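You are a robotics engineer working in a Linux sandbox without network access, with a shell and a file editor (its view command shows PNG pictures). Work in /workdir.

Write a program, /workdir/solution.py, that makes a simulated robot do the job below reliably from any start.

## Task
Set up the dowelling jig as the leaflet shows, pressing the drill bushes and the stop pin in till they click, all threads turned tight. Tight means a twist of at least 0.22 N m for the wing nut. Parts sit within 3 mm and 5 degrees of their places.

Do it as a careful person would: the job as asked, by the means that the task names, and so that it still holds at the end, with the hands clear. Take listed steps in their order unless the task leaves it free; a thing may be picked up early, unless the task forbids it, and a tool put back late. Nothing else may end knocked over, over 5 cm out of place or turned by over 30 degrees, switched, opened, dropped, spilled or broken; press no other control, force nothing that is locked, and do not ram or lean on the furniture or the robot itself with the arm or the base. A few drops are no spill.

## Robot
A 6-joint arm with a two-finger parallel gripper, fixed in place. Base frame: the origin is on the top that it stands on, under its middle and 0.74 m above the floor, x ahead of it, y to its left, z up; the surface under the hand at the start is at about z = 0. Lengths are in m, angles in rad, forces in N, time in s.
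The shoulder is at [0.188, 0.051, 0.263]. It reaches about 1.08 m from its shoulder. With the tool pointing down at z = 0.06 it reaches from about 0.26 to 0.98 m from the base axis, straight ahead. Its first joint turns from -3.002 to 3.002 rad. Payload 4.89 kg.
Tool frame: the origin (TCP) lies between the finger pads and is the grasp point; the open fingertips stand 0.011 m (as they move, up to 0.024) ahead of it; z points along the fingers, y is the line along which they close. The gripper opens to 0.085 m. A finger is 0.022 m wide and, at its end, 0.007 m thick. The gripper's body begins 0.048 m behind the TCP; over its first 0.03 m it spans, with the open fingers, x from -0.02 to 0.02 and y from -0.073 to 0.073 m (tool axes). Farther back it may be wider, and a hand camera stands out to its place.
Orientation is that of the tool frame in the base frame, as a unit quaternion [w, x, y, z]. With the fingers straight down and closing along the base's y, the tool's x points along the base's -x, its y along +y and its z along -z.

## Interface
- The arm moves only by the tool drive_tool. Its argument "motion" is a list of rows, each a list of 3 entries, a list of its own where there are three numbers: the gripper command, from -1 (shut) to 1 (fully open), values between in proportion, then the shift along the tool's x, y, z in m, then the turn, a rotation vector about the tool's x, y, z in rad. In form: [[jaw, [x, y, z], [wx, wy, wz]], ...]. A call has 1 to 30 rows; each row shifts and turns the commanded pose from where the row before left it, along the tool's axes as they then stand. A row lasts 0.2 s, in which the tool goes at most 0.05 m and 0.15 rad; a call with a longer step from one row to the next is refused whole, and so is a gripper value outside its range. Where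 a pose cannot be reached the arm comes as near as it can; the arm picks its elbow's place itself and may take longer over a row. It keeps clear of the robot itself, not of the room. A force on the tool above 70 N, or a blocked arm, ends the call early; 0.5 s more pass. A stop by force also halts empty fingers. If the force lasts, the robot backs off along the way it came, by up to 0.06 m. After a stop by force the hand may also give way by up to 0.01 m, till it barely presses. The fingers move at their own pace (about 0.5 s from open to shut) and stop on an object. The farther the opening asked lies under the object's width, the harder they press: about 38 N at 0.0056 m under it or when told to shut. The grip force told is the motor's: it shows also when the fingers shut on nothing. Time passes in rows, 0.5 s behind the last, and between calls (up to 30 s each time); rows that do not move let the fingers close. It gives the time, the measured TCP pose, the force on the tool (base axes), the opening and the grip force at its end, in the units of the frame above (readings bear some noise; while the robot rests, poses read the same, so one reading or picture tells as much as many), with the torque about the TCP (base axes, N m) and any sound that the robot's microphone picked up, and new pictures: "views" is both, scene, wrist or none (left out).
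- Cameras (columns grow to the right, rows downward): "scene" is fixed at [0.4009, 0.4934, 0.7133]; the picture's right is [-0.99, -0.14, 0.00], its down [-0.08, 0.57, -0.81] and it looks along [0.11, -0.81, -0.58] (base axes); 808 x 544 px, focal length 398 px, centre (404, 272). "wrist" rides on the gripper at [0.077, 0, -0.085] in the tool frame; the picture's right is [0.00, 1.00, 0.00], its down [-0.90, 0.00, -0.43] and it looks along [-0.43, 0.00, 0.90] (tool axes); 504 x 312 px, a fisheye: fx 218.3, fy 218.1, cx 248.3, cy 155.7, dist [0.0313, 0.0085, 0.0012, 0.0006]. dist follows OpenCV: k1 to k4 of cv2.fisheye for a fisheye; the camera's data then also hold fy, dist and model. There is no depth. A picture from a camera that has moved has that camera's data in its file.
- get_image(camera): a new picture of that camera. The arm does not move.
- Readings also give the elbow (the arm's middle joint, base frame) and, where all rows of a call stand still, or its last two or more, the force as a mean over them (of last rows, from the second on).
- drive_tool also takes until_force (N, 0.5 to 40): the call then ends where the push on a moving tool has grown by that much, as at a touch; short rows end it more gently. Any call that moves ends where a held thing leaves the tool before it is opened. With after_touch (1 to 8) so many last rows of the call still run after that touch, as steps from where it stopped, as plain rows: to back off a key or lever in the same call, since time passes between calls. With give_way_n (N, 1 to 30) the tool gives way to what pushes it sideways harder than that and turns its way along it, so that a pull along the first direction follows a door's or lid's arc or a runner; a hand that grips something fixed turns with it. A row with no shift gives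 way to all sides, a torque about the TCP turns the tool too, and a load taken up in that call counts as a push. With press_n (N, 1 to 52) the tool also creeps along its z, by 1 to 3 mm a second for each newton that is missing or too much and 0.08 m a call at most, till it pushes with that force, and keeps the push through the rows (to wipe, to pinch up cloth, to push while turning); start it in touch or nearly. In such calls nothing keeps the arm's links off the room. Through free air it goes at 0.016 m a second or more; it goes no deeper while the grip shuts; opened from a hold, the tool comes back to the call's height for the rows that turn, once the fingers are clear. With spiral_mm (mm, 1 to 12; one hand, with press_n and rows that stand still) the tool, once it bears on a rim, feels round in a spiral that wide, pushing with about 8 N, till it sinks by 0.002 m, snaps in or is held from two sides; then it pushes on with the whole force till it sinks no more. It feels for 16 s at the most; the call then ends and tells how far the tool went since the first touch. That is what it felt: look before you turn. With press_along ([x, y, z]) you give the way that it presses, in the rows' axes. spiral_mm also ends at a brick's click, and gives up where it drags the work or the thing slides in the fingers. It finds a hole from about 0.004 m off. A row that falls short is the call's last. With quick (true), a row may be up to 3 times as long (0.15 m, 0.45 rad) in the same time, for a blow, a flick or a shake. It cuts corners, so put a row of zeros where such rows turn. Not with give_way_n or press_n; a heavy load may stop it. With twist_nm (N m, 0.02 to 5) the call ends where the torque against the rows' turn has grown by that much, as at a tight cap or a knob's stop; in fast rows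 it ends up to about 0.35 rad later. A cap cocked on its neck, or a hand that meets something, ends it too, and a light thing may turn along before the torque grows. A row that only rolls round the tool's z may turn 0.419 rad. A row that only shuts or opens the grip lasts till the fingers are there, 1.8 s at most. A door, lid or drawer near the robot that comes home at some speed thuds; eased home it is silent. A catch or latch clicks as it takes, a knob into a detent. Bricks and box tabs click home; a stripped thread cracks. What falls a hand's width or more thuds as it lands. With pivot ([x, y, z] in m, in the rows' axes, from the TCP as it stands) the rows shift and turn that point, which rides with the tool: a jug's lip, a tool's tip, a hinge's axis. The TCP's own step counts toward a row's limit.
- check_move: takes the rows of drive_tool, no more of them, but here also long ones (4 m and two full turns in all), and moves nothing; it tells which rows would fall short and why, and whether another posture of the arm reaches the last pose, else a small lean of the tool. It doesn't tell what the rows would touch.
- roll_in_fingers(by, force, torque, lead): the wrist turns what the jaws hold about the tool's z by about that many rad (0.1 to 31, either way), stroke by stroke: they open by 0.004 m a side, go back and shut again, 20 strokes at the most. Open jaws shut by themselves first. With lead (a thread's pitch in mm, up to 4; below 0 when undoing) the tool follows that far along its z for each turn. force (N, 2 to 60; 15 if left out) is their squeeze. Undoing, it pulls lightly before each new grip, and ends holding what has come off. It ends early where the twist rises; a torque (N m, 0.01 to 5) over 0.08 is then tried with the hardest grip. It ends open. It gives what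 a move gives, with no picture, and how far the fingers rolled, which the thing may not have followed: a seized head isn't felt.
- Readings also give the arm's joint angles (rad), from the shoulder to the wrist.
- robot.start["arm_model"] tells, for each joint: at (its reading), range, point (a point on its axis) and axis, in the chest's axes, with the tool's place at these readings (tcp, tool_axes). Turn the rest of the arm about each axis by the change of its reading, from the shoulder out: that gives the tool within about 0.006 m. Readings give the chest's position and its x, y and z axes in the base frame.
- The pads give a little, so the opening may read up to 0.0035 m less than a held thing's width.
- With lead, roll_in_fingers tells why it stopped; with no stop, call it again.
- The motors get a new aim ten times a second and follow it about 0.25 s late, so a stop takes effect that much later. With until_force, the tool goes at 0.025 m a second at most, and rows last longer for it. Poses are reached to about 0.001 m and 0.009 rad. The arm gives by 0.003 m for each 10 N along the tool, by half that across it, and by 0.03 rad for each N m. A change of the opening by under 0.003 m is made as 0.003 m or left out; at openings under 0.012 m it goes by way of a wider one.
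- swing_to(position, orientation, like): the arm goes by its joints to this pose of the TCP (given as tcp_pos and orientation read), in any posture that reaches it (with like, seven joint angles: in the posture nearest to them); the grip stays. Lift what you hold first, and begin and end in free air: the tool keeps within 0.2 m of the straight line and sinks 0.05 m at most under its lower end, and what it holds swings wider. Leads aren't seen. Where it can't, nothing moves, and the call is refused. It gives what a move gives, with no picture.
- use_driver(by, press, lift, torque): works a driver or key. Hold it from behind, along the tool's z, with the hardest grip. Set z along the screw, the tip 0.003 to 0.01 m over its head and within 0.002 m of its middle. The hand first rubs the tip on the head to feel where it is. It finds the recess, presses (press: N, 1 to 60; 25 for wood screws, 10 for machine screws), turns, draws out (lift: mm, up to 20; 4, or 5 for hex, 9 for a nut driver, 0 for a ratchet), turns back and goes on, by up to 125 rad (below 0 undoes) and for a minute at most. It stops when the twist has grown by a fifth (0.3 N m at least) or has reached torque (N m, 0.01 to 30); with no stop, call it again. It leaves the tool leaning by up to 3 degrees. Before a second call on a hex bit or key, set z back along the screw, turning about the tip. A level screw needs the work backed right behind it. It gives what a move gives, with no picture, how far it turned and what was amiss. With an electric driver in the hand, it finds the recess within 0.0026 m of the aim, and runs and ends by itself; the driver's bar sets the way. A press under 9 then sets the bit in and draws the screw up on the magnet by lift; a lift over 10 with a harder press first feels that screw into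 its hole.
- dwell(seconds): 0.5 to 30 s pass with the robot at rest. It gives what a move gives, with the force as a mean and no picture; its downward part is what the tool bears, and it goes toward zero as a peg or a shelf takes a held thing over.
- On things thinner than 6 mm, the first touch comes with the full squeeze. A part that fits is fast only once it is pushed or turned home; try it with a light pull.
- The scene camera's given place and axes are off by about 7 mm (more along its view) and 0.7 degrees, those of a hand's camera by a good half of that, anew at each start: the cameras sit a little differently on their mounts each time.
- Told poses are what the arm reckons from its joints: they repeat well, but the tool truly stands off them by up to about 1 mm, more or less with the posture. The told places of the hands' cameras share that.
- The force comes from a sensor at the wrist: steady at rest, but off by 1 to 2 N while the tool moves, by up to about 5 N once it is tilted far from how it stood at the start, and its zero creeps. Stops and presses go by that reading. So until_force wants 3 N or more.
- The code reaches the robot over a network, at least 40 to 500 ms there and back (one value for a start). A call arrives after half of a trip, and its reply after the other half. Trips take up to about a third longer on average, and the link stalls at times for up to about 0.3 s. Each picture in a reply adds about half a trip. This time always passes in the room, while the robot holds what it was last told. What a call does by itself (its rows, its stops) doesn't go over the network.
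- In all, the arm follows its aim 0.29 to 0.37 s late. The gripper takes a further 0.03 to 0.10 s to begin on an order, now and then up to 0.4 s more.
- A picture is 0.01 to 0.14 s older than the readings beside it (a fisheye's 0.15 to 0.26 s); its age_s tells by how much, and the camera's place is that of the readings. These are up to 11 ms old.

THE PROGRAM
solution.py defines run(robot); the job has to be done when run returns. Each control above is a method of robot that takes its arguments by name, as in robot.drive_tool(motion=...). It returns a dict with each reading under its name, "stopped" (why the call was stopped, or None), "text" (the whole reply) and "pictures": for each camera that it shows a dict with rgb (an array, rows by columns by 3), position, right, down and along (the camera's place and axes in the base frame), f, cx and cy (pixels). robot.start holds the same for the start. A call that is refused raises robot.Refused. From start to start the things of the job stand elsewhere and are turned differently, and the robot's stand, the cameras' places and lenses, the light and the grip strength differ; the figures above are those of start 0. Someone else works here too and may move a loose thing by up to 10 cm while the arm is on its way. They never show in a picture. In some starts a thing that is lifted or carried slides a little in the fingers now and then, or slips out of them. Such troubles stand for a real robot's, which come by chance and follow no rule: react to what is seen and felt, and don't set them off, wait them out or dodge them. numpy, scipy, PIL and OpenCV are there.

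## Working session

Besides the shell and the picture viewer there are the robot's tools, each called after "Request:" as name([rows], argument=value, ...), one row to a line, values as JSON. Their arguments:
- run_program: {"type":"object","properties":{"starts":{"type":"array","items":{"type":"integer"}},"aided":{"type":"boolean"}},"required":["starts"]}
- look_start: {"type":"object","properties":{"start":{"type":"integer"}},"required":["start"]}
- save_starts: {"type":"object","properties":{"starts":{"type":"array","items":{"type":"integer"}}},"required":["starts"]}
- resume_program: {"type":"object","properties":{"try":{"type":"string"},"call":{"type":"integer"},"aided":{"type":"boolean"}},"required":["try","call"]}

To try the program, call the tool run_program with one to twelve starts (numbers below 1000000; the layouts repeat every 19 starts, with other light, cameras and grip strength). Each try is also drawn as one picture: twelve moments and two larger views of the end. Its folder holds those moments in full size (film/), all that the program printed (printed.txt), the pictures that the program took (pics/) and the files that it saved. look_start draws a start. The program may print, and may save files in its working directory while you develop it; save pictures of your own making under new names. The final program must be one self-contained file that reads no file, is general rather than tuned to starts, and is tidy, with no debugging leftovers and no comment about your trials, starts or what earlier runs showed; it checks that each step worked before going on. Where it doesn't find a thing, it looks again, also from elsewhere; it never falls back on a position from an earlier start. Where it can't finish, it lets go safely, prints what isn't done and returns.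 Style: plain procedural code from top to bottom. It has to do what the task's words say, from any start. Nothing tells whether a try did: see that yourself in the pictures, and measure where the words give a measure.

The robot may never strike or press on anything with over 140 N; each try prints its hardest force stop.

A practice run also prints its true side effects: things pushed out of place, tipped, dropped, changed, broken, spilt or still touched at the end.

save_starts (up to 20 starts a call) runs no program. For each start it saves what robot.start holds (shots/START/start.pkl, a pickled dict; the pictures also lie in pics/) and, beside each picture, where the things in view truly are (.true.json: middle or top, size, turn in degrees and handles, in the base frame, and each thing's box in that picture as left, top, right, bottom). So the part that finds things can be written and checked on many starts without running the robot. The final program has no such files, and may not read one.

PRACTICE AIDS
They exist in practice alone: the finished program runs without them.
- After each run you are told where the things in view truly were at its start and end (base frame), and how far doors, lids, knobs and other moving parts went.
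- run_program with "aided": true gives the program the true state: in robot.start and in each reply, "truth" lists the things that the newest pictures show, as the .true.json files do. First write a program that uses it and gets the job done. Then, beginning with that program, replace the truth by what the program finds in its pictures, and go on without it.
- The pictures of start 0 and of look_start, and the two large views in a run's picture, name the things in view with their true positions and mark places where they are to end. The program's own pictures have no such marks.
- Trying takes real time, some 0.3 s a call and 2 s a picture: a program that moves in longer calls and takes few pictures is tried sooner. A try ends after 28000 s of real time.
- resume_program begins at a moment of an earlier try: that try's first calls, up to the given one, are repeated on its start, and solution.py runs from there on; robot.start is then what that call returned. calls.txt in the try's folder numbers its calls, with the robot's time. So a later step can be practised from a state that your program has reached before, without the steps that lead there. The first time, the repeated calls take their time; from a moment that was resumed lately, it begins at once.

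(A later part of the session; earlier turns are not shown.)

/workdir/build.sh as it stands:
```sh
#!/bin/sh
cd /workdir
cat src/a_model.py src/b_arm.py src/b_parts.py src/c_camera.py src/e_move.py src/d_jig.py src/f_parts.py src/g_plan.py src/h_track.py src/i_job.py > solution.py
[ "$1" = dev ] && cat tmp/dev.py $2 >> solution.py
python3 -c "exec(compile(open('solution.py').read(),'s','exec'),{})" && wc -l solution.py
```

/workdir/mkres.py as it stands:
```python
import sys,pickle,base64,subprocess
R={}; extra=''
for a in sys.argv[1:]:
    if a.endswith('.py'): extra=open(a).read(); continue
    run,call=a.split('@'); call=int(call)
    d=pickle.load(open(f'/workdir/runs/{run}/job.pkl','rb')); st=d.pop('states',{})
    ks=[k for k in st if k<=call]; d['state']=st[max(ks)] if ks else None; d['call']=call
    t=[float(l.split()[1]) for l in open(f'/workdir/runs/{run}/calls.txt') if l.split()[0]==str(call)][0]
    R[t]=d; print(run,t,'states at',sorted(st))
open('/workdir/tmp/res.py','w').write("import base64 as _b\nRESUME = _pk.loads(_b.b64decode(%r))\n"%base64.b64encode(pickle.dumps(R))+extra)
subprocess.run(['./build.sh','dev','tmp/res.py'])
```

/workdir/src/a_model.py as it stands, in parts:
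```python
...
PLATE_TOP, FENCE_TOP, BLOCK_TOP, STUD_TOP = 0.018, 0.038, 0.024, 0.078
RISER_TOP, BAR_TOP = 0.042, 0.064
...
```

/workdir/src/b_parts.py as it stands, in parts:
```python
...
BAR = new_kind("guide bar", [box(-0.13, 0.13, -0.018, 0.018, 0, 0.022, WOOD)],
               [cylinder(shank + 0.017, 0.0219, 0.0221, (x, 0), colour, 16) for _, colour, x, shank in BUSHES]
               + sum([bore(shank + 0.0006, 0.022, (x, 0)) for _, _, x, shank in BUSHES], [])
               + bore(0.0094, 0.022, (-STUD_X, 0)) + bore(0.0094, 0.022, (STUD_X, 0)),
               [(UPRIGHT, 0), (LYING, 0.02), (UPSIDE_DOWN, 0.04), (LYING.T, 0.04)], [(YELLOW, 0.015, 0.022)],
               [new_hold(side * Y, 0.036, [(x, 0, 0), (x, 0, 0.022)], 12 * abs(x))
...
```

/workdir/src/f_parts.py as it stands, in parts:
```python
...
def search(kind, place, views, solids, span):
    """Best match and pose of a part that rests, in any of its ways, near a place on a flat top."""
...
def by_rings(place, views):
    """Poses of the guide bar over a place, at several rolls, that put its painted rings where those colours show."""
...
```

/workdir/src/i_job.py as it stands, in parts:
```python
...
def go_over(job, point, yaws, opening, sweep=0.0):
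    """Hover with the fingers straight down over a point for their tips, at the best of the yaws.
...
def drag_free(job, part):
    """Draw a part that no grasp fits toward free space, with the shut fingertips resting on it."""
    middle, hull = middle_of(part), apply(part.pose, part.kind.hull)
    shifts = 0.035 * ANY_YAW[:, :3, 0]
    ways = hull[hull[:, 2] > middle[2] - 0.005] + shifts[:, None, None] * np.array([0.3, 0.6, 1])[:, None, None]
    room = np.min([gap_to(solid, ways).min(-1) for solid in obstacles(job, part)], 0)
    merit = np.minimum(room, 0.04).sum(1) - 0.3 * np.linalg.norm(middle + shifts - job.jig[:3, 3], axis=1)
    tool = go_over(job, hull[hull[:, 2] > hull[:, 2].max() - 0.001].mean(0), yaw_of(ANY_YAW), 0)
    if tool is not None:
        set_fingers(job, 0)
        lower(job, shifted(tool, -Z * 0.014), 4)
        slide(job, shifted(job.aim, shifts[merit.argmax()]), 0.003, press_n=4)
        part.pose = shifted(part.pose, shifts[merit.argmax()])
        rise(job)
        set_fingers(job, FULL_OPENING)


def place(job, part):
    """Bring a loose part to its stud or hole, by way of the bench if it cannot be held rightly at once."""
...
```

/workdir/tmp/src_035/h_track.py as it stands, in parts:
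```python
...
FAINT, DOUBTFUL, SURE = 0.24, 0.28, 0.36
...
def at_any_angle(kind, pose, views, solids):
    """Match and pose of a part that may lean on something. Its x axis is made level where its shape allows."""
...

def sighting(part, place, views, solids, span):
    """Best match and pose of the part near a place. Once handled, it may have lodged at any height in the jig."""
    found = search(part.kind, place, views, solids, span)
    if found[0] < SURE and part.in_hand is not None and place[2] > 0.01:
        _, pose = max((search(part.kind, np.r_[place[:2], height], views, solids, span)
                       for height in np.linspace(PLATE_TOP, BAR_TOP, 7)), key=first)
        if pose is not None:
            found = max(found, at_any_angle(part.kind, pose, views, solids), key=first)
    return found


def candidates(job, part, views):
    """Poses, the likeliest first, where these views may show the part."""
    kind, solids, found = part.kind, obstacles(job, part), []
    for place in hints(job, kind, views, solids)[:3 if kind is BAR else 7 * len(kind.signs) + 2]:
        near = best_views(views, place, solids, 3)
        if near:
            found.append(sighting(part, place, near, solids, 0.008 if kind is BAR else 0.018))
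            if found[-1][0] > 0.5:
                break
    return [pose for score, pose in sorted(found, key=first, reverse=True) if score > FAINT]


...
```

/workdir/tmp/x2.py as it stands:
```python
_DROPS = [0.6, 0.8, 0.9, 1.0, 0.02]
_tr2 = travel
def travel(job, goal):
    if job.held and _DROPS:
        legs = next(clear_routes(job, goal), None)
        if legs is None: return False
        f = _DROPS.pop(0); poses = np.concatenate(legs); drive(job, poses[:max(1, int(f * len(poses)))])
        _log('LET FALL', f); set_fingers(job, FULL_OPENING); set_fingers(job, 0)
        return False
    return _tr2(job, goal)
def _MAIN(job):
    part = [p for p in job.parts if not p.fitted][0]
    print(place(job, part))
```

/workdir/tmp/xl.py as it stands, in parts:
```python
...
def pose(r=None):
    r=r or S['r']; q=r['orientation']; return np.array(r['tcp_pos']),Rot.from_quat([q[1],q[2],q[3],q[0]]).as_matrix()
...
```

```bash
cd /workdir && cat src/e_move.py src/d_jig.py
```

```text
# ---------------------------------------------------------------- moving

ROUTE_HEIGHTS = (0, 0.09, 0.13, 0.17, 0.22, 0.28, 0.34)


def note(job, reply):
    """Take over the readings of a reply. A part that has left the hand is taken to be where the hand lost it."""
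    w, x, y, z = reply["orientation"]
    job.reply = reply
    job.tool = frame(reply["tcp_pos"], Rotation.from_quat([x, y, z, w]).as_matrix())
    if job.held and (reply["width"] < 0.005 or "left the tool" in (reply["stopped"] or "")):
        job.held.pose, job.held = job.tool @ job.held.in_hand, None
    job.clicked |= any(line.startswith("heard") and "snap" in line for line in reply["text"].splitlines())
    return reply


def settle(job, pose):
    """Name the pose outright, so that the arm's aim and the program's agree again."""
    x, y, z, w = Rotation.from_matrix(pose[:3, :3]).as_quat().tolist()
    try:
        note(job, job.robot.swing_to(position=pose[:3, 3].tolist(), orientation=[w, x, y, z],
                                     like=job.reply["joint angles"]))
        job.aim = pose
    except job.robot.Refused:
        job.aim = job.tool


def rows_through(job, start, poses):
    jaw = float(np.clip(2 * job.opening / FULL_OPENING - 1, -1, 1))
    rows = []
    for before, after in zip([start] + list(poses), poses):
        step = inverse(before) @ after
        rows.append([jaw, step[:3, 3].tolist(), Rotation.from_matrix(step[:3, :3]).as_rotvec().tolist()])
    return rows


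def drive(job, poses, **limits):
    """Go through the poses, one a row. False if the arm stopped or fell short on the way."""
    for start in range(0, len(poses), 30):
        batch = poses[start:start + 30]
        try:
            reply = note(job, job.robot.drive_tool(motion=rows_through(job, job.aim, batch), **limits))
        except job.robot.Refused:
            return False
        if "out of reach" in reply["text"]:
            settle(job, job.tool)
            return False
        job.aim = job.tool if reply["stopped"] or "press_n" in limits else batch[-1]
        if reply["stopped"]:
            return False
    return True


def line(start, end, step=0.04, swing=0.13):
    """Poses on the straight way from start to end, the start left out."""
    spin = Rotation.from_matrix(start[:3, :3].T @ end[:3, :3]).as_rotvec()
    shift = end[:3, 3] - start[:3, 3]
    count = int(max(np.linalg.norm(shift) / step, np.linalg.norm(spin) / swing)) + 1
    share = np.arange(1, count + 1)[:, None] / count
    return frame(start[:3, 3] + share * shift, start[:3, :3] @ turn(share * spin))


def slide(job, pose, step=0.04, **limits):
    return drive(job, line(job.aim, pose, step), **limits)


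def rest(job, rows=2, **limits):
    return drive(job, [job.aim] * rows, **limits)


def set_fingers(job, opening):
    """Open or shut the fingers; gives the width that they reached."""
    job.opening = opening
    rest(job, 2)
    return job.reply["width"]


def arc(start, end, step):
    """Poses round the robot's base from start to end, with the wrist turning the way that its joints allow."""
    joints = joints_for(np.array([start, end]))
    if np.isnan(joints).any():
        return None
    ends = np.array([start[:3, 3], end[:3, 3]]) - SHOULDER * (1, 1, 0)
    polar = np.c_[np.hypot(ends[:, 0], ends[:, 1]), np.arctan2(ends[:, 1], ends[:, 0]), ends[:, 2]]
    change, travel = joints[1] - joints[0], polar[1] - polar[0]
    spin = abs(change[0]) + abs(change[1] + change[2] - change[3]) + abs(change[4]) + abs(change[5])
    count = int(max(np.linalg.norm(travel * (1, polar[:, 0].max(), 1)) / step, spin / 0.14)) + 1
    share = np.arange(1, count + 1)[:, None] / count
    radius, bearing, height = (polar[0] + share * travel).T
    places = np.c_[radius * np.cos(bearing) + SHOULDER[0], radius * np.sin(bearing), height]
    return frame(places, tool_axes(joints[0] + share * change))


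def raised(pose, height):
    return shifted(pose, Z * max(height - pose[2, 3], 0))


def straight_legs(stops, step):
    return [line(a, b, step) for a, b in zip(stops, stops[1:]) if np.linalg.norm(a[:3, 3] - b[:3, 3]) > 0.001]


def routes(job, goal):
    """Ways to the goal as lists of legs, the plainest first.

    They go low, then higher, then by the open space before the jig, and last out of and into the space under the
    shelf on the level. A load is carried gently.
    """
    step = 0.012 if job.held else 0.04
    middle, outward = spot(job.jig, (0, -0.08, 0)), -0.12 * job.jig[:3, 1]
    middle = frame(middle, about(Z, np.arctan2(middle[1], middle[0])) @ DOWN)
    for leave, enter, detour, height, rising in product((0, 1), (0, 1), (False, True), ROUTE_HEIGHTS, (True, False)):
        start, end = shifted(job.aim, leave * outward), shifted(goal, enter * outward)
        stops = [raised(start, height * rising), raised(end, height * rising)]
        if detour:
            stops.insert(1, raised(middle, max(height, 0.15)))
        arcs = [arc(a, b, step) for a, b in zip(stops, stops[1:])]
        if (rising or detour) and all(leg is not None for leg in arcs):
            yield straight_legs([job.aim, start, stops[0]], step) + arcs + straight_legs([stops[-1], end, goal], step)


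def within_reach(job, poses):
    """Whether the robot itself says that it can go through the poses."""
    coarse = poses[::-1][::len(poses) // 30 + 1][::-1]
    try:
        return "would fall short" not in job.robot.check_move(motion=rows_through(job, job.aim, coarse))["text"]
    except job.robot.Refused:
        return False


def clear_routes(job, goal):
    """The routes that have ample room, as they come, and after them the narrow ones, the roomiest first."""
    solids, opening, narrow = obstacles(job), job.reply["width"], []
    load = apply(job.held.in_hand, job.held.kind.hull) if job.held else np.zeros((0, 3))
    ends = clearance(job, np.array([job.aim, goal]), opening, solids, load)
    if ends[1] < 0:
        return
    for legs in routes(job, goal):
        poses = np.concatenate(legs)
        between = frame((poses[1:, :3, 3] + poses[:-1, :3, 3]) / 2, poses[1:, :3, :3])
        room = clearance(job, np.concatenate([poses, between]), opening, solids, load).min()
        if room >= min(0.012, ends.min() - 0.002):
            yield legs
        elif room > 0.003:
            narrow.append((room, legs))
    for _, legs in sorted(narrow, key=first, reverse=True):
        yield legs


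def travel(job, goal):
    """Go to the goal through free air. False if there is no clear way or the arm did not get there."""
    for legs in islice(clear_routes(job, goal), 4):
        if within_reach(job, np.concatenate(legs)):
            arrived = all(drive(job, leg) for leg in legs)
            if arrived:
                settle(job, goal)
            return arrived
    return False


def snap(job):
    """A wrist picture, taken at rest, with what the fingers hide masked out."""
    rest(job, 1)
    view = view_of(job.robot.get_image(camera="wrist")["pictures"]["wrist"])
    view.tool = view.told @ inverse(job.camera_told)
    view.opening = job.reply["width"]
    return corrected(job, view)


def corrected(job, view):
    view.pose = view.told @ job.camera_error
    view.hand = [moved(solid, view.tool) for solid in hand_solids(view.opening)]
    rows, columns = np.indices(view.lit.shape)
    lit = (np.hypot(columns - view.centre[0], rows - view.centre[1]) < 1.08 * view.focal[0]).astype(np.uint8)
    for solid in view.hand:
        cv2.fillConvexPoly(lit, cv2.convexHull(np.int32(project(view, solid.corners))), 0)
    view.lit = cv2.erode(lit, np.ones((9, 9), np.uint8)).astype(np.float32)
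    return view


def look(job, target, distance, side=Z, heading=None, unlike=()):
    """Photograph a point from about that distance and side, and from other sides than the views in `unlike`."""
    camera = job.camera_told @ job.camera_error
    leans = np.array([0 * X] + [lean * np.array([np.cos(a), np.sin(a), 0]) for lean in (0.2, 0.4, 0.6, 0.8, 1.0)
                                for a in np.arange(12) * np.pi / 6])
    headings = np.arange(12) * np.pi / 6
    upright = about(Z, headings) @ DOWN @ about(Y, 0.22)
    axes = (turn(leans)[:, None] @ upright).reshape(-1, 3, 3)
    sides = np.repeat(turn(leans) @ Z, len(headings), 0)
    solids = obstacles(job)
    for scale in (1.0, 1.25, 0.8, 1.6):
        eyes = target + sides * distance * scale
        tools = frame(eyes - axes @ camera[:3, 3], axes)
        cost = 2 * np.linalg.norm(sides - unit(np.asarray(side, float)), axis=1) + 0.7 * (1 + axes[:, 2, 2])
        if heading is None:
            cost += 0.12 * np.abs(joints_for(tools) - joints_for(job.aim)).sum(1)
        else:
            cost += 1 - np.cos(np.tile(headings, len(leans)) - heading)
        for view in unlike:
            cost += 6 * np.maximum(0.5 - np.linalg.norm(sides - unit(view.pose[:3, 3] - target), axis=1), 0)
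        cost[clearance(job, tools, job.reply["width"], solids) < 0.012] = np.nan
        tries = 0
        for index in np.argsort(cost)[:np.isfinite(cost).sum()]:
            if hidden(eyes[index], target, job.fixed).any():
                continue
            if travel(job, tools[index]):
                return snap(job)
            if job.reply["stopped"]:
                return None
            tries += 1
            if tries == 4:
                break
    return None


# ---------------------------------------------------------------- finding the fixed things

PALE_WOOD = (0.39, -0.21, -0.06)
CALIBRATION_VIEWS = [(0, (0, -0.1, 1), 0.24), (np.pi / 2, (0, -0.6, 1), 0.2), (np.pi / 2, (0.3, -0.1, 1), 0.2),
                     (np.pi, (0, -0.1, 1), 0.24), (-np.pi / 2, (0, -0.4, 1), 0.2), (-np.pi / 2, (-0.4, -0.2, 1), 0.2)]


def likeness(tones, due, spread):
    return np.exp(-np.sum(((tones - due) / spread) ** 2, -1))


def rough_plate(views):
    """The plate's pose, but for a half turn: the patch of its pale wood that has bare bench all round it."""
    step = 0.008
    points = grid(frame((0, 0, PLATE_TOP)), 1.1, 1.1, step)
    layers = 0
    for view in views:
        tones, bench = sample(view.tone, project(view, points)), tone(BENCH)
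        for sigma in (40, 10):
            bare = likeness(tones, bench, (0.2, 0.12, 0.1))
            bench = blur(tones * (bare[..., None] + 1e-6), sigma) / blur(bare + 1e-6, sigma)[..., None]
        layers = layers + np.dstack([likeness(blur(tones, 0.7), bench + PALE_WOOD, (0.17, 0.12, 0.09)), bare])
    found = []
    for yaw in np.radians(np.arange(0, 180, 4)):
        gap = gap_to(PLATE_FACE, grid(frame(Z * PLATE_TOP / 2, about(Z, -yaw)), 32 * step, 32 * step, step))
        inside, rim, around = (cv2.filter2D(layers, -1, zone / zone.sum())
                               for zone in (gap < 0, (gap > 0) & (gap < 0.03), (gap > 0) & (gap < 0.08)))
        match = (inside - rim)[..., 0] * around[..., 1] * (np.linalg.norm(points, axis=-1) < 0.9)
        found.append((match.max(), frame(points.reshape(-1, 3)[match.argmax()] * (1, 1, 0), about(Z, yaw))))
    return max(found, key=first)[1]


def bright_patch(view, centre, span, step, solid, yaws):
    """Best match and pose, within `span` of a centre, of a solid's top face, which is lighter than the bench."""
    top = solid.corners[:, 2].max()
    reach = step * np.ceil((np.linalg.norm(solid.corners[:, :2], axis=1).max() + 0.035) / step)
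    points = grid(frame((centre[0], centre[1], top)), span + reach, span + reach, step)
    allowed = np.abs(points[..., :2] - centre[:2]).max(-1) < span
    pixels = project(view, points)
    seen = sample(view.lit, pixels) > 0.99
    light = sample(view.log[..., 1], pixels)
    light[~seen] = np.median(light[seen]) if seen.any() else 0
    found = []
    for yaw in yaws:
        gap = gap_to(solid, grid(frame(Z * top / 2, about(Z, -yaw)), reach, reach, step))
        inside, rim = (gap < -step / 3).astype(np.float32), ((gap > step / 3) & (gap < 0.03)).astype(np.float32)
        means = [cv2.filter2D(light, -1, mask / mask.sum()) for mask in (inside, rim)]
        spreads = [cv2.filter2D(light ** 2, -1, mask / mask.sum()) - mean ** 2
                   for mask, mean in zip((inside, rim), means)]
        match = (means[0] - means[1]) / np.sqrt(np.maximum(2 * spreads[0] + spreads[1], 0) + 0.04)
        row, column = np.unravel_index(np.where(allowed, match, -np.inf).argmax(), match.shape)
        found.append((match[row, column], frame(points[row, column] * (1, 1, 0), about(Z, yaw))))
    return max(found, key=first)


def dark_mark(view, pose, x, y, radius):
    """Pixel and contrast of a round dark mark near (x, y) on the plate, or None."""
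    half = radius + 0.009
    points = grid(pose @ frame((x, y, PLATE_TOP)), half, half, 0.0004)
    pixels = project(view, points)
    if sample(view.lit, pixels).min() < 0.99:
        return None
    light = np.exp(sample(view.log[..., :2].mean(2), pixels))
    dark = 1 - light / np.percentile(light, 75)
    middle = len(points) // 2
    off = np.linalg.norm(points - points[middle, middle], axis=-1)
    centre = points.reshape(-1, 3)[np.where(off < 0.007, blur(dark, radius / 0.0008), -1).argmax()]
    for _ in range(4):
        off = np.linalg.norm(points - centre, axis=-1)
        around = np.median(dark[(off > radius + 0.002) & (off < radius + 0.004)])
        contrast = np.median(dark[off < 0.85 * radius]) - around
        if contrast < 0.15:
            return None
        weight = np.clip((dark - around) / contrast - 0.2, 0, 0.6) * (off < radius + 0.002)
        centre = (points * weight[..., None]).sum((0, 1)) / weight.sum()
    return project(view, centre), contrast


def plate_in(view, guess, span):
    """The plate's pose as one wrist picture shows it, and the pixels of its marks by number."""
    yaws = yaw_of(guess) + np.radians(np.arange(-span, span + 1, 1.0))
    _, pose = bright_patch(view, guess[:2, 3], 0.08, 0.002, PLATE_FACE, yaws)
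    readings = []
    for candidate in (pose, pose @ frame(axes=about(Z, np.pi))):
        marks = {number: dark_mark(view, candidate, *mark) for number, mark in enumerate(PLATE_MARKS)}
        marks = {number: mark for number, mark in marks.items() if mark}
        readings.append((marks[4][1] if 4 in marks else 0, candidate, {n: mark[0] for n, mark in marks.items()}))
    return max(readings, key=first)


def calibrate(job, sightings):
    """Fit the camera's seat on the hand and the jig's pose to the plate's marks. Gives the misfit in pixels."""
    marks = np.array([(x, y, PLATE_TOP) for x, y, _ in PLATE_MARKS])
    start = job.jig

    def poses(values):
        return frame(values[:3], turn(values[3:6])), start @ frame(values[6:9], about(Z, values[9]))

    def misfit(values):
        error, jig = poses(values)
        misses = [project(view, spot(jig, marks[number]), view.told @ error) - pixel
                  for view, found in sightings for number, pixel in found.items()]
        return np.r_[np.ravel(misses), values[:3] / 0.02, values[3:6] / 0.03, values[8] / 0.0005]

    result = least_squares(misfit, np.zeros(10), loss="soft_l1", f_scale=0.4, x_scale=0.01)
    job.camera_error, job.jig = poses(result.x)
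    job.jig[2, 3] = 0
    return np.median(np.abs(result.fun[:-7]))


def find_block(job, views):
    """The pose of the holed block beside the plate on which most views agree."""
    yaws = yaw_of(job.jig) + np.radians(np.arange(-16, 17, 2))
    found = [bright_patch(view, spot(job.jig, (0.27, -0.03, 0)), 0.045, 0.002, BLOCK, yaws) for view in views]
    return max(found, key=lambda entry: entry[0] + sum(
        score for score, pose in found if np.linalg.norm(pose[:3, 3] - entry[1][:3, 3]) < 0.01))[1]


def find_leaflet(job, views):
    """The leaflet's pose: the place behind the jig where its face is whiter than what borders it."""
    along = np.linspace(0.03, 0.97, 12)
    border = np.array([(u, v) for u in along for v in (0, 1)] + [(u, v) for u in (0, 1) for v in along])

    def on_face(margin):
        u, v = ((border - 0.5) * (1 + margin * np.array([2 / LEAFLET_WIDTH, 2 / 0.297])) + 0.5).T
        return np.c_[(u - 0.5) * LEAFLET_WIDTH, v * LEAFLET_LEAN, v * LEAFLET_TOP]

    best = np.array([0, 0.2, 0])
    for spans, step, margin in (((0.36, 0.16, 0.5), 0.02, 0.02), ((0.03, 0.03, 0.08), 0.005, 0.006)):
        axes = [np.arange(-span, span + 1e-6, size) for span, size in zip(spans, (step, step, 2.5 * step))]
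        tries = best + np.stack(np.meshgrid(*axes), -1).reshape(-1, 3)
        poses = job.jig @ frame(tries * (1, 1, 0), about(Z, tries[:, 2]))
        score = np.zeros(len(poses))
        for view in views:
            white = np.clip((blur(view.log[..., 2], 1) - view.log[..., 2][view.lit > 0].min()) / 4, 0, 1)
            white = np.dstack([white, view.lit])
            inner, outer = (sample(white, project(view, apply(poses, on_face(m)))) for m in (-margin, margin))
            score += (np.clip(inner[..., 0] - outer[..., 0], -0.25, 0.25) * inner[..., 1] * outer[..., 1]).sum(1)
        best = tries[score.argmax()]
    return poses[score.argmax()]


def find_jig(job):
    """Find the jig, calibrate the wrist camera on it and map what stands round it."""
    for _ in range(3):
        scene = view_of(job.robot.get_image(camera="scene")["pictures"]["scene"])
        job.jig = rough_plate([scene, snap(job)])
        job.fixed = [box(-2, 2, -2, 2, 0, LEAFLET_TOP)]
        view = look(job, spot(job.jig, Z * 0.27), 0.14)
        contrast, pose, marks = plate_in(view, job.jig, 6) if view else (0, None, {})
        if contrast and len(marks) >= 3:
            break
    else:
        return False
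    job.jig = pose
    room = [box(-1.5, 1.5, 0.41, 1, 0, 1.5), box(-1.5, 1.5, 0.28, 1, 0.42, 0.72)]
    job.fixed = [moved(solid, pose) for solid in room + [box(-0.6, 0.6, 0.1, 1, 0, LEAFLET_TOP),
                                                         box(-1, 1, -1, 1, 0, STUD_TOP)]] + [PLINTH]
    views, sightings = [view], [(view, marks)]
    for heading, side, distance in CALIBRATION_VIEWS:
        view = look(job, spot(pose, (0, -0.01, STUD_TOP + 0.001)), distance,
                    pose[:3, :3] @ side, yaw_of(pose) + heading)
        if view:
            views.append(view)
            contrast, seen, marks = plate_in(view, pose, 3)
            if contrast and angle_between(seen, pose) < 0.2:
                sightings.append((view, marks))
    if len(sightings) < 4 or calibrate(job, sightings) > 1.0:
        return False
    job.views = [corrected(job, view) for view in views]
    job.fixed = [moved(solid, job.jig) for solid in [PLATE, FENCE] + STUDS + room]
    job.fixed += [moved(BLOCK, find_block(job, views)), moved(LEAFLET, find_leaflet(job, views)), PLINTH]
    return True
```

```bash
cd /workdir && cat src/g_plan.py; cat tmp/dev.py; cat pl.sh; cat tmp/t_b.py; ls runs | tail -30; df -h /workdir | tail -1; free -m
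```

```text
# ---------------------------------------------------------------- choosing grasps

LIFT = 0.06
GRASP_LEVELS = [(0.006, 0.004), (0.004, 0.0025), (0.0025, 0.001)]


def obstacles(job, without=None):
    """The fixed things and all parts whose places are known, but for the one in the hand."""
    parts = [part for part in job.parts if part.pose is not None and part is not job.held and part is not without]
    return job.fixed + [moved(solid, part.pose) for part in parts for solid in part.kind.solids]


def floor_of(job, part):
    """Height of the flat top on which the part lies."""
    return ground(spot(part.pose, part.kind.middle), obstacles(job, part))[2]


def lowest_tip(tools, opening):
    """Height of the fingertips' lowest corner."""
    return (tools[..., 2, 3] + tools[..., 2, 2] * tip_reach(opening) - np.abs(tools[..., 2, 0]) * PAD_HALF
            - np.abs(tools[..., 2, 1]) * (opening / 2 + 0.007))


def pose_costs(job, tools, width, solids, level, floor=0.0):
    """Cost of working at each tool pose with the fingers a little wider than `width`; endless without room."""
    slack, margin = level
    tilt, above = np.arccos(np.clip(-tools[..., 2, 2], -1, 1)), lowest_tip(tools, width) - floor
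    solids = [shrunk(solid, margin) if solid.corners[:, 2].max() < floor + 0.002 else solid for solid in solids]
    tall = [solid for solid in solids if solid.corners[:, 2].max() > floor + LIFT - 0.002]

    def rooms(poses, opening, near):
        return np.concatenate([clearance(job, chunk, opening, near) for chunk in np.array_split(poses, 8)])

    able = (tilt < 1.1) & (above > 0.0002)
    able[able] = rooms(shifted(tools[able], Z * LIFT), FULL_OPENING, tall) > 0.002
    room = rooms(tools[able], width + 2 * slack, solids)
    ease = np.minimum(joint_room(job, joints_for(tools[able])), 0.4) + 100 * np.minimum(above[able], 0.003)
    costs = np.full(tilt.shape, np.inf)
    costs[able] = np.where(room < margin, np.inf, 1.3 * tilt[able] ** 2 - 60 * np.minimum(room, 0.006) - ease)
    return costs


def short_of_seat(kind, grips, width):
    """How far above its seat a part held so is let go, for the fingertips to stay clear of the jig."""
    return np.maximum(kind.shank + 0.0045 - lowest_tip(grips, width), kind.proud)


def seat_costs(kind, grips, width):
    short = short_of_seat(kind, grips, width)
    return np.where(short < (0.6 * kind.shank or 0.0075), 50 * short, np.inf)


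def goal_costs(job, part, goals, grips, width, level):
    """Tool poses and their costs, goals by grips, for bringing the part to its seat or onto the bench."""
    tools, costs = goals.poses[:, None] @ grips, goals.costs[:, None]
    if goals is part.seats:
        tools = shifted(tools, short_of_seat(part.kind, grips, width)[:, None] * Z)
        costs = costs + seat_costs(part.kind, grips, width)
    return tools, costs + pose_costs(job, tools, width, obstacles(job, part), level)


def bench_places(job, part):
    """Poses in which the part could be let go on free bench before the jig, where the arm moves easily."""
    kind, solids = part.kind, obstacles(job, part)
    spots = grid(job.jig @ frame((0, -0.17, 0)), 0.3, 0.06, 0.03).reshape(-1, 3)
    room = np.min([gap_to(solid, spots + Z * 0.008) for solid in solids], 0)
    merit = 6 * np.minimum(room, 0.09) - np.abs(np.linalg.norm(spots - SHOULDER * (1, 1, 0), axis=1) - 0.55)
    stands = (frame(spots[np.argsort(-merit)[[0, 5]]])[:, None] @ ANY_YAW[::2]).reshape(-1, 4, 4)
    ways = [(pose @ spin, cost) for pose, cost in kind.releases for spin in ANY_YAW[::24 if kind is BAR else 12]]
    poses = np.concatenate([stands @ pose for pose, _ in ways])
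    costs = np.repeat([float(cost) for _, cost in ways], len(stands))
    free = np.min([gap_to(solid, apply(poses, kind.hull)).min(1) for solid in solids], 0) > 0.012
    return SimpleNamespace(poses=poses[free], costs=costs[free])


def shortlist(hold, costs):
    """The numbers of the hold's cheapest grips at each lean."""
    order = np.argsort(costs)[:np.isfinite(costs).sum()]
    return np.array([index for lean in np.unique(hold.leans) for index in order[hold.leans[order] == lean][:6]], int)


def plan_grasp(job, part):
    """The best grasp that lets the part go straight to its seat, or else to a better place on the bench."""
    kind, bench, picks = part.kind, bench_places(job, part), {}
    solids = obstacles(job, part) + [shrunk(moved(solid, part.pose), 0.001) for solid in kind.solids]
    for level, goals in ((0, part.seats), (1, part.seats), (0, bench), (1, bench), (2, bench)):
        plans = []
        for number, hold in enumerate(kind.holds):
            if not (hold.square or goals is bench) or not len(goals.poses):
                continue
            tools = part.pose @ kind.alike[:, None] @ hold.tools
            if (number, level) not in picks:
                picks[number, level] = hold.costs + pose_costs(job, tools, hold.width, solids, GRASP_LEVELS[level],
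                                                               floor_of(job, part))
            costs = picks[number, level].copy()
            for failed in part.failed:
                apart = np.abs(tools - failed)
                costs[(apart[..., :3, :3].max((-1, -2)) < 0.3) & (apart[..., :3, 3].max(-1) < 0.015)] = np.inf
            best = costs.min(0)
            grips = shortlist(hold, best if goals is bench else best + seat_costs(kind, hold.tools, hold.width))
            if len(grips):
                totals = best[grips] + goal_costs(job, part, goals, hold.tools[grips], hold.width,
                                                  GRASP_LEVELS[level])[1].min(0)
                grip = grips[totals.argmin()]
                plans.append((totals.min(), SimpleNamespace(
                    spin=kind.alike[costs[:, grip].argmin()], grip=hold.tools[grip], hold=hold,
                    opening=hold.width + 2 * GRASP_LEVELS[level][0], direct=goals is part.seats)))
        if plans and np.isfinite(min(plans, key=first)[0]):
            return min(plans, key=first)[1]
    return None




# ======== development harness (not part of the final file)
import time as _time, functools as _ft, pickle as _pk
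np.set_printoptions(precision=2, suppress=True, linewidth=200)
_S = SimpleNamespace(depth=0, truth=[], job=None, calls=0, t0=_time.time())
def _log(*a):
    with open('log.txt', 'a') as f: print('%4d %5.0fs' % (_S.calls, _S.job.reply['time'] if _S.job else 0), ' ' * _S.depth, *a, file=f)
def _true(part):
    key = part.kind.name.split()[0] if 'bush' in part.kind.name else part.kind.name.split()[-1]
    pose = _S.job.tool @ part.in_hand if _S.job.held is part else part.pose
    if pose is None: return 'no pose'
    c = spot(pose, part.kind.middle); cj = spot(inverse(_S.job.jig), c) * 1000
    tilt = np.degrees(np.arccos(np.clip(pose[2, 2], -1, 1)))
    txt = 'J%s tilt %.0f' % (cj.round(1), tilt)
    ts = [t for t in _S.truth if key in t['name']]
    if ts:
        t = min(ts, key=lambda t: np.linalg.norm(np.array(t['centre']) - c))
        txt += ' | err %s true tilt %s' % (((c - t['centre']) * 1000).round(1), t['tilt'])
        if part.kind in (NUT, BAR): txt += ' dyaw %.1f' % ((np.degrees(yaw_of(pose)) - t['yaw'] + 90) % 180 - 90)
    return txt
def _wrap(name, pre=False):
    f = globals()[name]
    @_ft.wraps(f)
    def g(job, *a, **k):
        part = a[0] if a and hasattr(a[0], 'kind') else None
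        if pre: _log('>', name, part.kind.name if part else '')
        _S.depth += 1; _S.last = None
        r = f(job, *a, **k)
        _S.depth -= 1
        txt = r if isinstance(r, (bool, np.bool_)) or r is None else ''
        if name == 'inspect':
            keep = part.pose; part.pose = r[1]; _log(name, part.kind.name, '%.2f n%d' % (r[0], len(r[2])), _true(part)); part.pose = keep; return r
        if name == 'locate' and r: return r
        if name == 'plan_grasp' and r:
            T = part.pose @ r.spin @ r.grip
            txt = 'direct %s hold %d tilt %.0f/%.0f open %.0f' % (r.direct, [h is r.hold for h in part.kind.holds].index(True), np.degrees(np.arccos(-T[2, 2].clip(-1, 1))), np.degrees(np.arccos(-r.grip[2, 2].clip(-1, 1))), 1000 * (r.opening - r.hold.width))
        if name == 'carry': txt = r[0] is not None
        if name == 'candidates': txt = len(r)
        _log(name, part.kind.name if part else '', txt, _true(part) if part and name not in ('plan_grasp', 'candidates', 'carry') else '', 'sc %s' % (_S.scores if name == 'measure_in_hand' else round(_S.last, 2)) if _S.last is not None and name in ('inspect', 'measure_in_hand', 'measure_on_seat', 'pick') else '')
        return r
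    globals()[name] = g
for _n in ('inspect', 'plan_grasp', 'pick', 'insert', 'set_down', 'measure_on_seat', 'press_home', 'press_on', 'straighten', 'drag_free', 'locate', 'run_down', 'bears_on_bar', 'tighten', 'find_jig', 'map_parts', 'candidates'): _wrap(_n)
_wrap('fit', True)
def _keep(name):
    f = globals()[name]
    def g(*a, **k):
        r = f(*a, **k); _S.last = r[0]; _S.scores = getattr(_S, 'scores', [])[-2:] + [round(float(r[0]), 2)]; return r
    globals()[name] = g
_keep('refine'); _keep('search')
_carry = carry
def carry(job, part, plan, goals, height):
    r = _carry(job, part, plan, goals, height)
    if job.held and _S.truth:
        job.robot.r.get_image and job.robot.get_image(camera='wrist'); _log('carried', r is not None, _true(part))
    else: _log('carried', r is not None, 'held', job.held is not None)
    return r
_find_jig = find_jig
def find_jig(job):
    r = _find_jig(job)
    if r:
        J = inverse(job.jig); b, l = job.fixed[6].corners, job.fixed[7].corners
        txt = 'block %s' % (spot(J, b.mean(0))[:2] * 1000)
        for t in _S.truth:
            if 'leaflet' in t['name']: txt += ' leaflet err %s yaw %.1f' % (((l[[0, 2, 3, 5]].mean(0) - t['centre']) * 1000)[:2], (np.degrees(np.arctan2(*(l[3] - l[0])[1::-1])) - t['yaw'] + 45) % 90 - 45)
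        _log(txt)
    return r
_travel = travel
def travel(job, goal):
    r = _travel(job, goal)
    _S.fails = 0 if r else getattr(_S, 'fails', 0) + 1
    if not r and _S.fails < 4: _log('travel failed', goal[:3, 3] * 1000, joints_for(goal))
    return r
_new_job, _run = new_job, run
class _W:
    def __init__(s, robot): s.r = robot; s.Refused = robot.Refused; s.start = robot.start
    def __getattr__(s, n):
        def f(**k):
            _S.calls += 1
            try: r = getattr(s.r, n)(**k)
            except s.Refused as e: _log('REFUSED', n, str(e)[:100]); raise
            if r.get('truth'): _S.truth = r['truth']
            if n == 'check_move':
                if 'short' in r['text']: _log('CHK', r['text'][:110])
            elif n != 'get_image':
                extra = [l[:100] for l in r['text'].splitlines() if l.startswith(('heard', 'the tool went', 'out of'))]
                if r['stopped'] or extra or 'press_n' in k or (n == 'drive_tool' and len(k['motion']) == 3 and abs(k['motion'][0][2][2]) > .02):
                    _log('.', {a: b for a, b in k.items() if a not in ('motion', 'press_along')}, 'z %.1f' % (1000 * r['tcp_pos'][2]), 'F', r['contact_force'], 'Tz', r['ft_torque'][2], 'w %.1f' % (1000 * r['width']), 'q %.2f' % r['joint angles'][-1], (r['stopped'] or '').split(';')[0][:90], *extra)
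            return r
        return f
def new_job(robot):
    _S.job = _new_job(robot); return _S.job
_STATES = {}
_locate = locate
def locate(job, part):
    if job.held is None: _STATES[_S.calls] = [dict(pose=p.pose, fitted=p.fitted, failed=list(p.failed), in_hand=p.in_hand) for p in job.parts]
    return _locate(job, part)
RESUME = {}
def _resumed(robot):
    d = RESUME[min(RESUME, key=lambda t: abs(t - robot.start['time']))]; _S.calls = d['call']
    job = _S.job = SimpleNamespace(robot=robot, parts=[], held=None, jig=d['jig'], fixed=d['fixed'], views=[], clicked=False, opening=FULL_OPENING, camera_error=d['err'], limits=d['limits'], camera_told=d['told'])
    note(job, robot.start); job.aim = job.tool; settle(job, job.tool)
    job.parts = parts_in_order(job.jig)
    if d.get('state'):
        for p, st in zip(job.parts, d['state']): p.__dict__.update(st)
    else:
        truth = list(robot.get_image(camera='scene')['truth'])
        for p in job.parts:
            key = p.kind.name.split()[0] if 'bush' in p.kind.name else p.kind.name.split()[-1]
            ts = [t for t in truth if key in t['name']]
            if not ts: continue
            t = min(ts, key=lambda t: np.linalg.norm(np.array(t['centre']) - spot(p.seat, p.kind.middle))); truth.remove(t)
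            p.fitted = np.linalg.norm(np.array(t['centre']) - spot(p.seat, p.kind.middle)) < .004
            a = np.radians(t['yaw']); R = about(Z, a) if t['tilt'] < 45 else about(Z, a - (0 if p.kind is NUT else np.pi / 2)) @ LYING
            p.pose = frame(np.array(t['centre']) - R @ p.kind.middle, R)
    _MAIN(job)
def _MAIN(job):
    assemble(job); withdraw(job); print([p.kind.name for p in job.parts if not p.fitted])
def run(robot):
    try: (_resumed if robot.start['time'] > 0 else _run)(_W(robot))
    finally:
        job = _S.job
        _pk.dump(dict(jig=job.jig, err=job.camera_error, told=job.camera_told, limits=job.limits, fixed=job.fixed, states=_STATES), open('job.pkl', 'wb'))
        print('real %.0f s' % (_time.time() - _S.t0))
#!/bin/sh
# short form of a try's log
sed -e 's/stopped in row \([0-9]*\): the force on the tool changed by as much as was asked/TOUCH r\1/' -e 's/stopped in row [0-9]*: it sank and bears again, or is held from two sides the tool went since the first touch:/SANK/' -e 's/stopped in row \([0-9]*\): the torque grew by the amount asked/TWIST r\1/' -e "s/'until_force'/uf/" -e "s/'press_n'/pn/" -e "s/, 'spiral_mm'/ sp/" -e 's/true tilt/tt/' $(ls runs/$1/log.txt runs/$1/printed.txt 2>/dev/null | head -1) | cut -c1-${2:-170}
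import sys; sys.path.insert(0,'tmp')
from ov import *
np.set_printoptions(precision=2,suppress=True,linewidth=200)
ims=[]
r='037_start2292'; job=run_job(g,r,183); part=job.parts[2]; part.in_hand=np.eye(4); part.pose=None; solids=obstacles(job,part)
def J(p): return spot(inverse(job.jig),spot(p,part.kind.middle))*1000, np.degrees(np.arcsin(p[2,:2])), np.degrees(yaw_of(p))
views=[run_view(g,job,r,c) for c in (188,193,198)]
hs=hints(job,BAR,views,solids)[:3]; print([spot(inverse(job.jig),h)*1000 for h in hs])
for h in hs:
    t=time.time(); ps=by_rings(h,views); print('rings',J(ps[3]),time.time()-t)
    f=[at_any_angle(BAR,p,views,solids) for p in ps]; print([round(x[0],2) for x in f],time.time()-t); s,p=max(f,key=first)
    if s>.15: print(J(p)); ims+=[crop(job,v,J(p)[0],.17,420,[moved(x,p) for x in BAR.looks]) for v in views]
r='036_start2296'; job=run_job(g,r,186); part=job.parts[2]; part.in_hand=np.eye(4); part.pose=None; solids=obstacles(job,part)
views=[run_view(g,job,r,c) for c in (246,251,256)]
for span in (.006,.012,.018):
    t=time.time(); s,p=search(BAR,spot(job.jig,(-.076,-.120,0)),views,solids,span); print(span,s,J(p),time.time()-t)
ims+=[crop(job,v,J(p)[0],.17,420,[moved(x,p) for x in BAR.looks]) for v in views]
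sheet(ims)
028_start1142
028_start1143
028_start1144
028_start1147
028_start1149
028_start1151
028_start1155
028_start1156
028_start1157
028_start1158
029_start1149
030_start1151
031_start1151
032_start1156
033_start1156
034_start1158
035_start2281
035_start2285
035_start2286
035_start2288
035_start2289
035_start2290
035_start2291
035_start2292
035_start2293
035_start2294
035_start2295
035_start2296
036_start2296
037_start2292
/dev/vda        252G  2.4G   79G   3% /
               total        used        free      shared  buff/cache   available
Mem:            3984         333        3548          13         326        3651
Swap:              0           0           0
```

```bash
cd /workdir && python3 - <<'E'
import re
p='src/h_track.py'; s=open(p).read()
old=s[s.index('def sighting'):s.index('def candidates')]
new='''def sighting(part, place, views, solids, span):
    """Best match and pose of the part near a place. Once handled, it may lie aslant or have lodged in the jig."""
    kind, guesses = part.kind, []
    found = search(kind, place, views, solids, span)
    if found[0] < SURE and part.in_hand is not None:
        if kind is BAR:
            guesses = by_rings(place, views)
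        elif place[2] > 0.01:
            guesses = [max((search(kind, np.r_[place[:2], height], views, solids, span)
                            for height in np.linspace(PLATE_TOP, BAR_TOP, 7)), key=first)[1]]
    return max([found] + [at_any_angle(kind, pose, views, solids) for pose in guesses if pose is not None], key=first)


'''
s=s.replace(old,new); open(p,'w').write(s)
p='src/i_job.py'; s=open(p).read()
s=s.replace('''    """Draw a part that no grasp fits toward free space, with the shut fingertips resting on it."""''','''    """Draw a part that no grasp fits toward free space, with the shut fingertips resting on it.

    A bar on its side is drawn toward its foot, so that it tips upright.
    """''')
s=s.replace('''axis=1)
    tool = go_over(job, hull[hull''','''axis=1)
    if part.kind is BAR:
        merit -= 10 * shifts @ part.pose[:3, 2]
    tool = go_over(job, hull[hull''')
open(p,'w').write(s)
E
python3 mkres.py 035_start2296@153 035_start2292@150 tmp/x2.py; ./pl.sh 036_start2296 | head -50
```

```text
1774 solution.py
035_start2296 225.5 states at [79, 117, 153, 188, 300, 415, 458, 504, 543, 576, 603]
035_start2292 227.0 states at [81, 113, 115, 150, 185, 311, 422, 466, 498, 541, 585, 611]
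 164   239s   inspect guide bar 0.47 n2 J[-156.6 -207.4   11. ] tilt 0 | err [0.  0.3 0. ] tt 0 dyaw -0.7
 164   239s  plan_grasp guide bar direct True hold 1 tilt 0/0 open 12  
 175   265s  pick guide bar True J[-156.6 -207.4   71. ] tilt 0 | err [0.1 0.3 0. ] tt 0 dyaw -0.7 sc 0.5
 176   270s   LET FALL 0.6
 178   273s   carried False held False
 178   273s  insert guide bar False J[-82.9 -68.8 111.3] tilt 0 | err [  6.  -61.   93.3] tt 90 dyaw -4.6 
 186   284s   inspect guide bar 0.00 n0 no pose
 201   298s   candidates guide bar 0  
 241   369s   candidates guide bar 1  
 256   420s   inspect guide bar 0.30 n3 J[ -76.1 -128.1   17.8] tilt 84 | err [-0.7 -1.8 -0.2] tt 90 dyaw -0.3
 331   507s   candidates guide bar 1  
 346   558s   inspect guide bar 0.29 n3 J[ -77.9 -127.4   18.6] tilt 83 | err [ 1.1 -2.5  0.6] tt 90 dyaw -0.3
 346   558s  plan_grasp guide bar None  
 351   576s   . {uf: 4} z 59.8 F [0.1, -0.5, 0.4] Tz -0.03 w 0.0 q 0.02 TOUCH r24
 352   581s   . {pn: 4} z 59.9 F [2.7, -1.4, 3.3] Tz 0.01 w 0.0 q 0.03 
 354   587s  drag_free guide bar None J[ -42.3 -137.1   17.8] tilt 84 | err [-2.5 -1.7 -0.2] tt 90 dyaw -0.3 
 369   612s   inspect guide bar 0.39 n3 J[ -44.8 -137.9   18. ] tilt 90 | err [ 0.1 -0.9  0. ] tt 90 dyaw -0.4
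 369   612s  plan_grasp guide bar None  
 374   629s   . {uf: 4} z 59.8 F [0.4, -0.1, 0.6] Tz 0.0 w 0.0 q 0.04 TOUCH r23
 375   634s   . {pn: 4} z 59.9 F [2.7, 1.3, 4.5] Tz -0.03 w 0.0 q 0.01 
 377   641s  drag_free guide bar None J[ -11.  -128.8   18. ] tilt 90 | err [-1.7  0.1  0. ] tt 90 dyaw -0.4 
 392   666s   inspect guide bar 0.27 n3 J[ -14.2 -126.2   17.7] tilt 99 | err [ 1.4 -2.5 -0.3] tt 90 dyaw -0.4
 407   688s   candidates guide bar 0  
 447   757s   candidates guide bar 1  
 462   810s   inspect guide bar 0.30 n3 J[ -12.1 -129.5   18. ] tilt 90 | err [-0.7  0.8  0. ] tt 90 dyaw -0.2
 537   900s   candidates guide bar 1  
 552   956s   inspect guide bar 0.27 n3 J[ -14.2 -126.5   17.7] tilt 99 | err [ 1.4 -2.2 -0.3] tt 90 dyaw -0.4
 552   956s  plan_grasp guide bar None  
 557   974s   . {uf: 4} z 60.1 F [0.2, 0.5, 0.4] Tz 0.01 w 0.0 q 0.02 TOUCH r23
 558   979s   . {pn: 4} z 59.8 F [-2.6, 0.3, 3.5] Tz -0.01 w 0.0 q 0.04 
 560   986s  drag_free guide bar None J[ -47.1 -129.6   18. ] tilt 90 | err [ 3.3 -0.2  0. ] tt 90 dyaw -0.2 
 575  1012s   inspect guide bar 0.31 n3 J[ -44.8 -128.3   18.4] tilt 86 | err [ 1.1 -1.5  0.4] tt 90 dyaw -0.4
 590  1033s   candidates guide bar 0  
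 626  1097s   CHK would fall short: row 6, 7, 8, 9, 10, 11, 12, 13 (row 6: the arm would meet the robot's body; short by 0.007 m
 627  1097s   CHK would fall short: row 15 (row 15: the arm would meet the robot's body; short by 0.031 m and 0.0 rad; no clear 
 628  1097s   CHK would fall short: row 22 (row 22: the arm would meet the robot's body; short by 0.006 m and 0.017 rad; no clea
 629  1097s   CHK would fall short: row 22 (row 22: the arm would meet the robot's body; short by 0.006 m and 0.017 rad; no clea
 629  1097s   travel failed [235.84  27.92 268.15] [-0.81 -0.92  2.48  1.35  1.52  0.23]
 630  1097s   CHK would fall short: row 3, 4, 5, 6, 7, 8, 9, 10, 11, 12, 13, 14, 15, 16 (row 3: the arm would meet the robot's b
 631  1097s   CHK would fall short: row 3, 4, 5, 6, 7, 8, 9, 10, 11, 12, 13, 14, 15, 16 (row 3: the arm would meet the robot's b
 632  1097s   CHK would fall short: row 3, 4, 5, 6, 7, 8, 9, 10, 11, 12, 13, 14, 15, 16 (row 3: the arm would meet the robot's b
 633  1097s   CHK would fall short: row 3, 4, 5, 6, 7, 8, 9, 10, 11, 12, 13, 14, 15, 16 (row 3: the arm would meet the robot's b
 633  1097s   travel failed [255.12  46.71 268.15] [-0.5  -0.73  2.44  1.48  1.57  0.02]
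 634  1097s   CHK would fall short: row 4, 5, 6, 7, 8, 9, 10, 11, 12, 13, 14, 15, 16, 17, 18 (row 4: the arm would meet the robo
 635  1097s   CHK would fall short: row 4, 5, 6, 7, 8, 9, 10, 11, 12, 13, 14, 15, 16, 17, 18 (row 4: the arm would meet the robo
 636  1097s   CHK would fall short: row 4, 5, 6, 7, 8, 9, 10, 11, 12, 13, 14, 15, 16, 17, 18 (row 4: the arm would meet the robo
 637  1097s   CHK would fall short: row 4, 5, 6, 7, 8, 9, 10, 11, 12, 13, 14, 15, 16, 17, 18 (row 4: the arm would meet the robo
 637  1097s   travel failed [262.42  72.63 268.15] [-0.25 -0.64  2.41  1.56  1.63 -0.25]
 638  1097s   CHK would fall short: row 4, 5, 6, 7, 8, 9, 10, 11, 12, 13, 14, 15, 16, 17, 18, 19, 20 (row 4: the arm would meet 
 639  1097s   CHK would fall short: row 4, 5, 6, 7, 8, 9, 10, 11, 12, 13, 14, 15, 16, 17, 18, 19, 20 (row 4: the arm would meet 
```

Request:
resume_program(try="035_start2296", call=153, aided=true)

```text
start 2296: the program ran to its end; ended at 489 s after 168 calls; force stops 0; side effects: none; picture: runs/038_start2296/film.png
truly, at the start (base frame, m): jig riser middle [0.686, -0.264, 0.012], turned -54.0 degrees; jig riser middle [0.981, -0.057, 0.012], turned 129.0 degrees; guide bar middle [0.757, 0.079, 0.011], turned -174.0 degrees; red drill bush middle [0.367, 0.054, 0.012], turned -116.0 degrees; yellow drill bush middle [0.383, -0.303, 0.013], turned -37.0 degrees; blue drill bush middle [0.44, 0.042, 0.016], turned -61.0 degrees; stop pin middle [0.414, -0.147, 0.009], turned -77.0 degrees; wing nut middle [1.036, -0.21, 0.009], turned -72.0 degrees; wing nut middle [0.827, -0.068, 0.009], turned 54.0 degrees; jig leaflet middle [0.686, -0.419, 0.133], turned 177.0 degrees; layout dye tin middle [0.778, -0.498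, 0.568], turned -178.0 degrees
truly, at the end (base frame, m): jig riser middle [0.711, -0.152, 0.03], turned -48.0 degrees; jig riser middle [0.489, -0.152, 0.03], turned 136.0 degrees; guide bar middle [0.682, -0.003, 0.011], turned -171.0 degrees; red drill bush middle [0.367, 0.054, 0.012], turned -116.0 degrees; blue drill bush middle [0.44, 0.042, 0.016], turned -61.0 degrees; stop pin middle [0.414, -0.147, 0.009], turned -77.0 degrees; wing nut middle [1.036, -0.21, 0.009], turned -72.0 degrees; wing nut middle [0.827, -0.068, 0.009], turned 54.0 degrees; jig leaflet middle [0.686, -0.419, 0.133], turned 177.0 degrees
False
real 250 s
```

Request:
resume_program(try="035_start2292", call=150, aided=true)

```text
start 2292: the program ran to its end; ended at 446 s after 94 calls; force stops 0; side effects: none; picture: runs/039_start2292/film.png
truly, at the start (base frame, m): jig riser middle [0.375, -0.068, 0.012], turned 80.0 degrees; jig riser middle [0.406, -0.135, 0.012], turned -69.0 degrees; guide bar middle [0.563, -0.542, 0.011], turned 153.0 degrees; red drill bush middle [0.491, -0.366, 0.012], turned 132.0 degrees; yellow drill bush middle [0.83, -0.441, 0.013], turned -151.0 degrees; blue drill bush middle [0.791, -0.351, 0.016], turned 85.0 degrees; stop pin middle [0.776, -0.6, 0.009], turned 165.0 degrees; wing nut middle [0.34, -0.23, 0.009], turned 85.0 degrees; wing nut middle [0.416, -0.245, 0.009], turned 17.0 degrees
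truly, at the end (base frame, m): jig riser middle [0.524, -0.169, 0.03], turned 80.0 degrees; jig riser middle [0.681, -0.323, 0.03], turned -69.0 degrees; guide bar middle [0.602, -0.246, 0.053], turned -45.0 degrees; red drill bush middle [0.491, -0.366, 0.012], turned 132.0 degrees; yellow drill bush middle [0.83, -0.441, 0.013], turned -151.0 degrees; blue drill bush middle [0.791, -0.351, 0.016], turned 85.0 degrees; stop pin middle [0.776, -0.6, 0.009], turned 165.0 degrees; wing nut middle [0.34, -0.23, 0.009], turned 85.0 degrees; wing nut middle [0.416, -0.245, 0.009], turned 17.0 degrees; jig leaflet middle [0.706, -0.015, 0.133], turned -34.0 degrees
True
real 212 s
```

```bash
cd /workdir && ./pl.sh 038_start2296 | grep -v CHK | head -70; echo; ./pl.sh 039_start2292 | grep -v CHK | head -60
```

```text
 164   239s   inspect guide bar 0.48 n2 J[-156.8 -207.3   11. ] tilt 0 | err [0.2 0.3 0. ] tt 0 dyaw -0.8
 164   239s  plan_grasp guide bar direct True hold 1 tilt 0/0 open 12  
 175   268s  pick guide bar True J[-156.9 -207.8   71.5] tilt 0 | err [ 0.4 -0.2  0.5] tt 0 dyaw 0.2 sc 0.51
 176   272s   LET FALL 0.6
 178   276s   carried False held False
 178   276s  insert guide bar False J[-83.2 -68.3 112.2] tilt 0 | err [  1.3 -56.6 101.2] tt 180 dyaw -6.8 
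 186   287s   inspect guide bar 0.00 n0 no pose
 201   304s   candidates guide bar 0  
 241   374s   candidates guide bar 0  
 245   374s   travel failed [ 55.16 222.49 175.69] [ 1.23 -0.28  2.51  1.89  1.8  -0.83]
 321   489s   candidates guide bar 0  
 321   489s  locate guide bar False no pose 

 161   242s   inspect guide bar 0.44 n2 J[ 181.  -213.4   11. ] tilt 0 | err [-0.5  0.2  0. ] tt 0 dyaw -0.3
 161   242s  plan_grasp guide bar direct True hold 0 tilt 0/0 open 12  
 172   267s  pick guide bar True J[ 180.7 -213.4   70.9] tilt 0 | err [-0.7  0.4 -0.1] tt 0 dyaw -0.3 sc 0.46
 173   272s   LET FALL 0.6
 174   272s   . {} z 129.2 F [-0.2, 0.3, 0.2] Tz 0.0 w 85.2 q 1.28  heard: thud
 175   275s   carried False held False
 175   275s  insert guide bar False J[ 94.3 -70.  111.6] tilt 0 | err [ 14.3 -12.9  83.6] tt 8 dyaw 2.7 
 193   313s   inspect guide bar 0.41 n3 J[ 74.  -71.3  28.5] tilt 7 | err [-1.   0.4  0.5] tt 8 dyaw 0.1
 193   313s  plan_grasp guide bar direct True hold 0 tilt 7/0 open 12  
 204   352s  pick guide bar True J[ 74.5 -71.3  88.4] tilt 7 | err [-0.6 -0.9  0.4] tt 7 dyaw 0.0 sc 0.46
 205   354s   LET FALL 0.8
 207   357s   carried False held False
 207   357s  insert guide bar False J[ 22.2   0.6 100.3] tilt 2 | err [ 4.9  0.9 61.3] tt 9 dyaw 4.8 
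 225   396s   inspect guide bar 0.38 n3 J[19.3 -2.  39.1] tilt 17 | err [1.  1.1 0.1] tt 9 dyaw 0.2
 225   396s  plan_grasp guide bar direct True hold 0 tilt 17/0 open 12  
 236   434s  pick guide bar True J[19.8 -1.8 99.2] tilt 17 | err [-0.4 -0.1 -0.8] tt 17 dyaw 0.5 sc 0.44
 237   437s   LET FALL 0.9
 239   440s   carried False held False
 239   440s  insert guide bar False J[  0.   24.8 112.5] tilt 0 | err [ 0.3  0.7 59.5] tt 0 dyaw 0.2 
 244   446s   measure_on_seat guide bar True J[ 0.3 24.4 53.2] tilt 0 | err [0.2 0.2 0.2] tt 0 dyaw 0.2 sc 0.47
```

```bash
cd /workdir; python3 mkres.py 036_start2296@178 tmp/x1.py; cat tmp/x1.py
```

```text
1765 solution.py
036_start2296 272.9 states at [154, 181, 354, 377, 560, 669, 852, 961]
def _MAIN(job):
    part = [p for p in job.parts if not p.fitted][0]
    if _S.calls in (613, 256): part.in_hand = np.eye(4)
    print(place(job, part))
```

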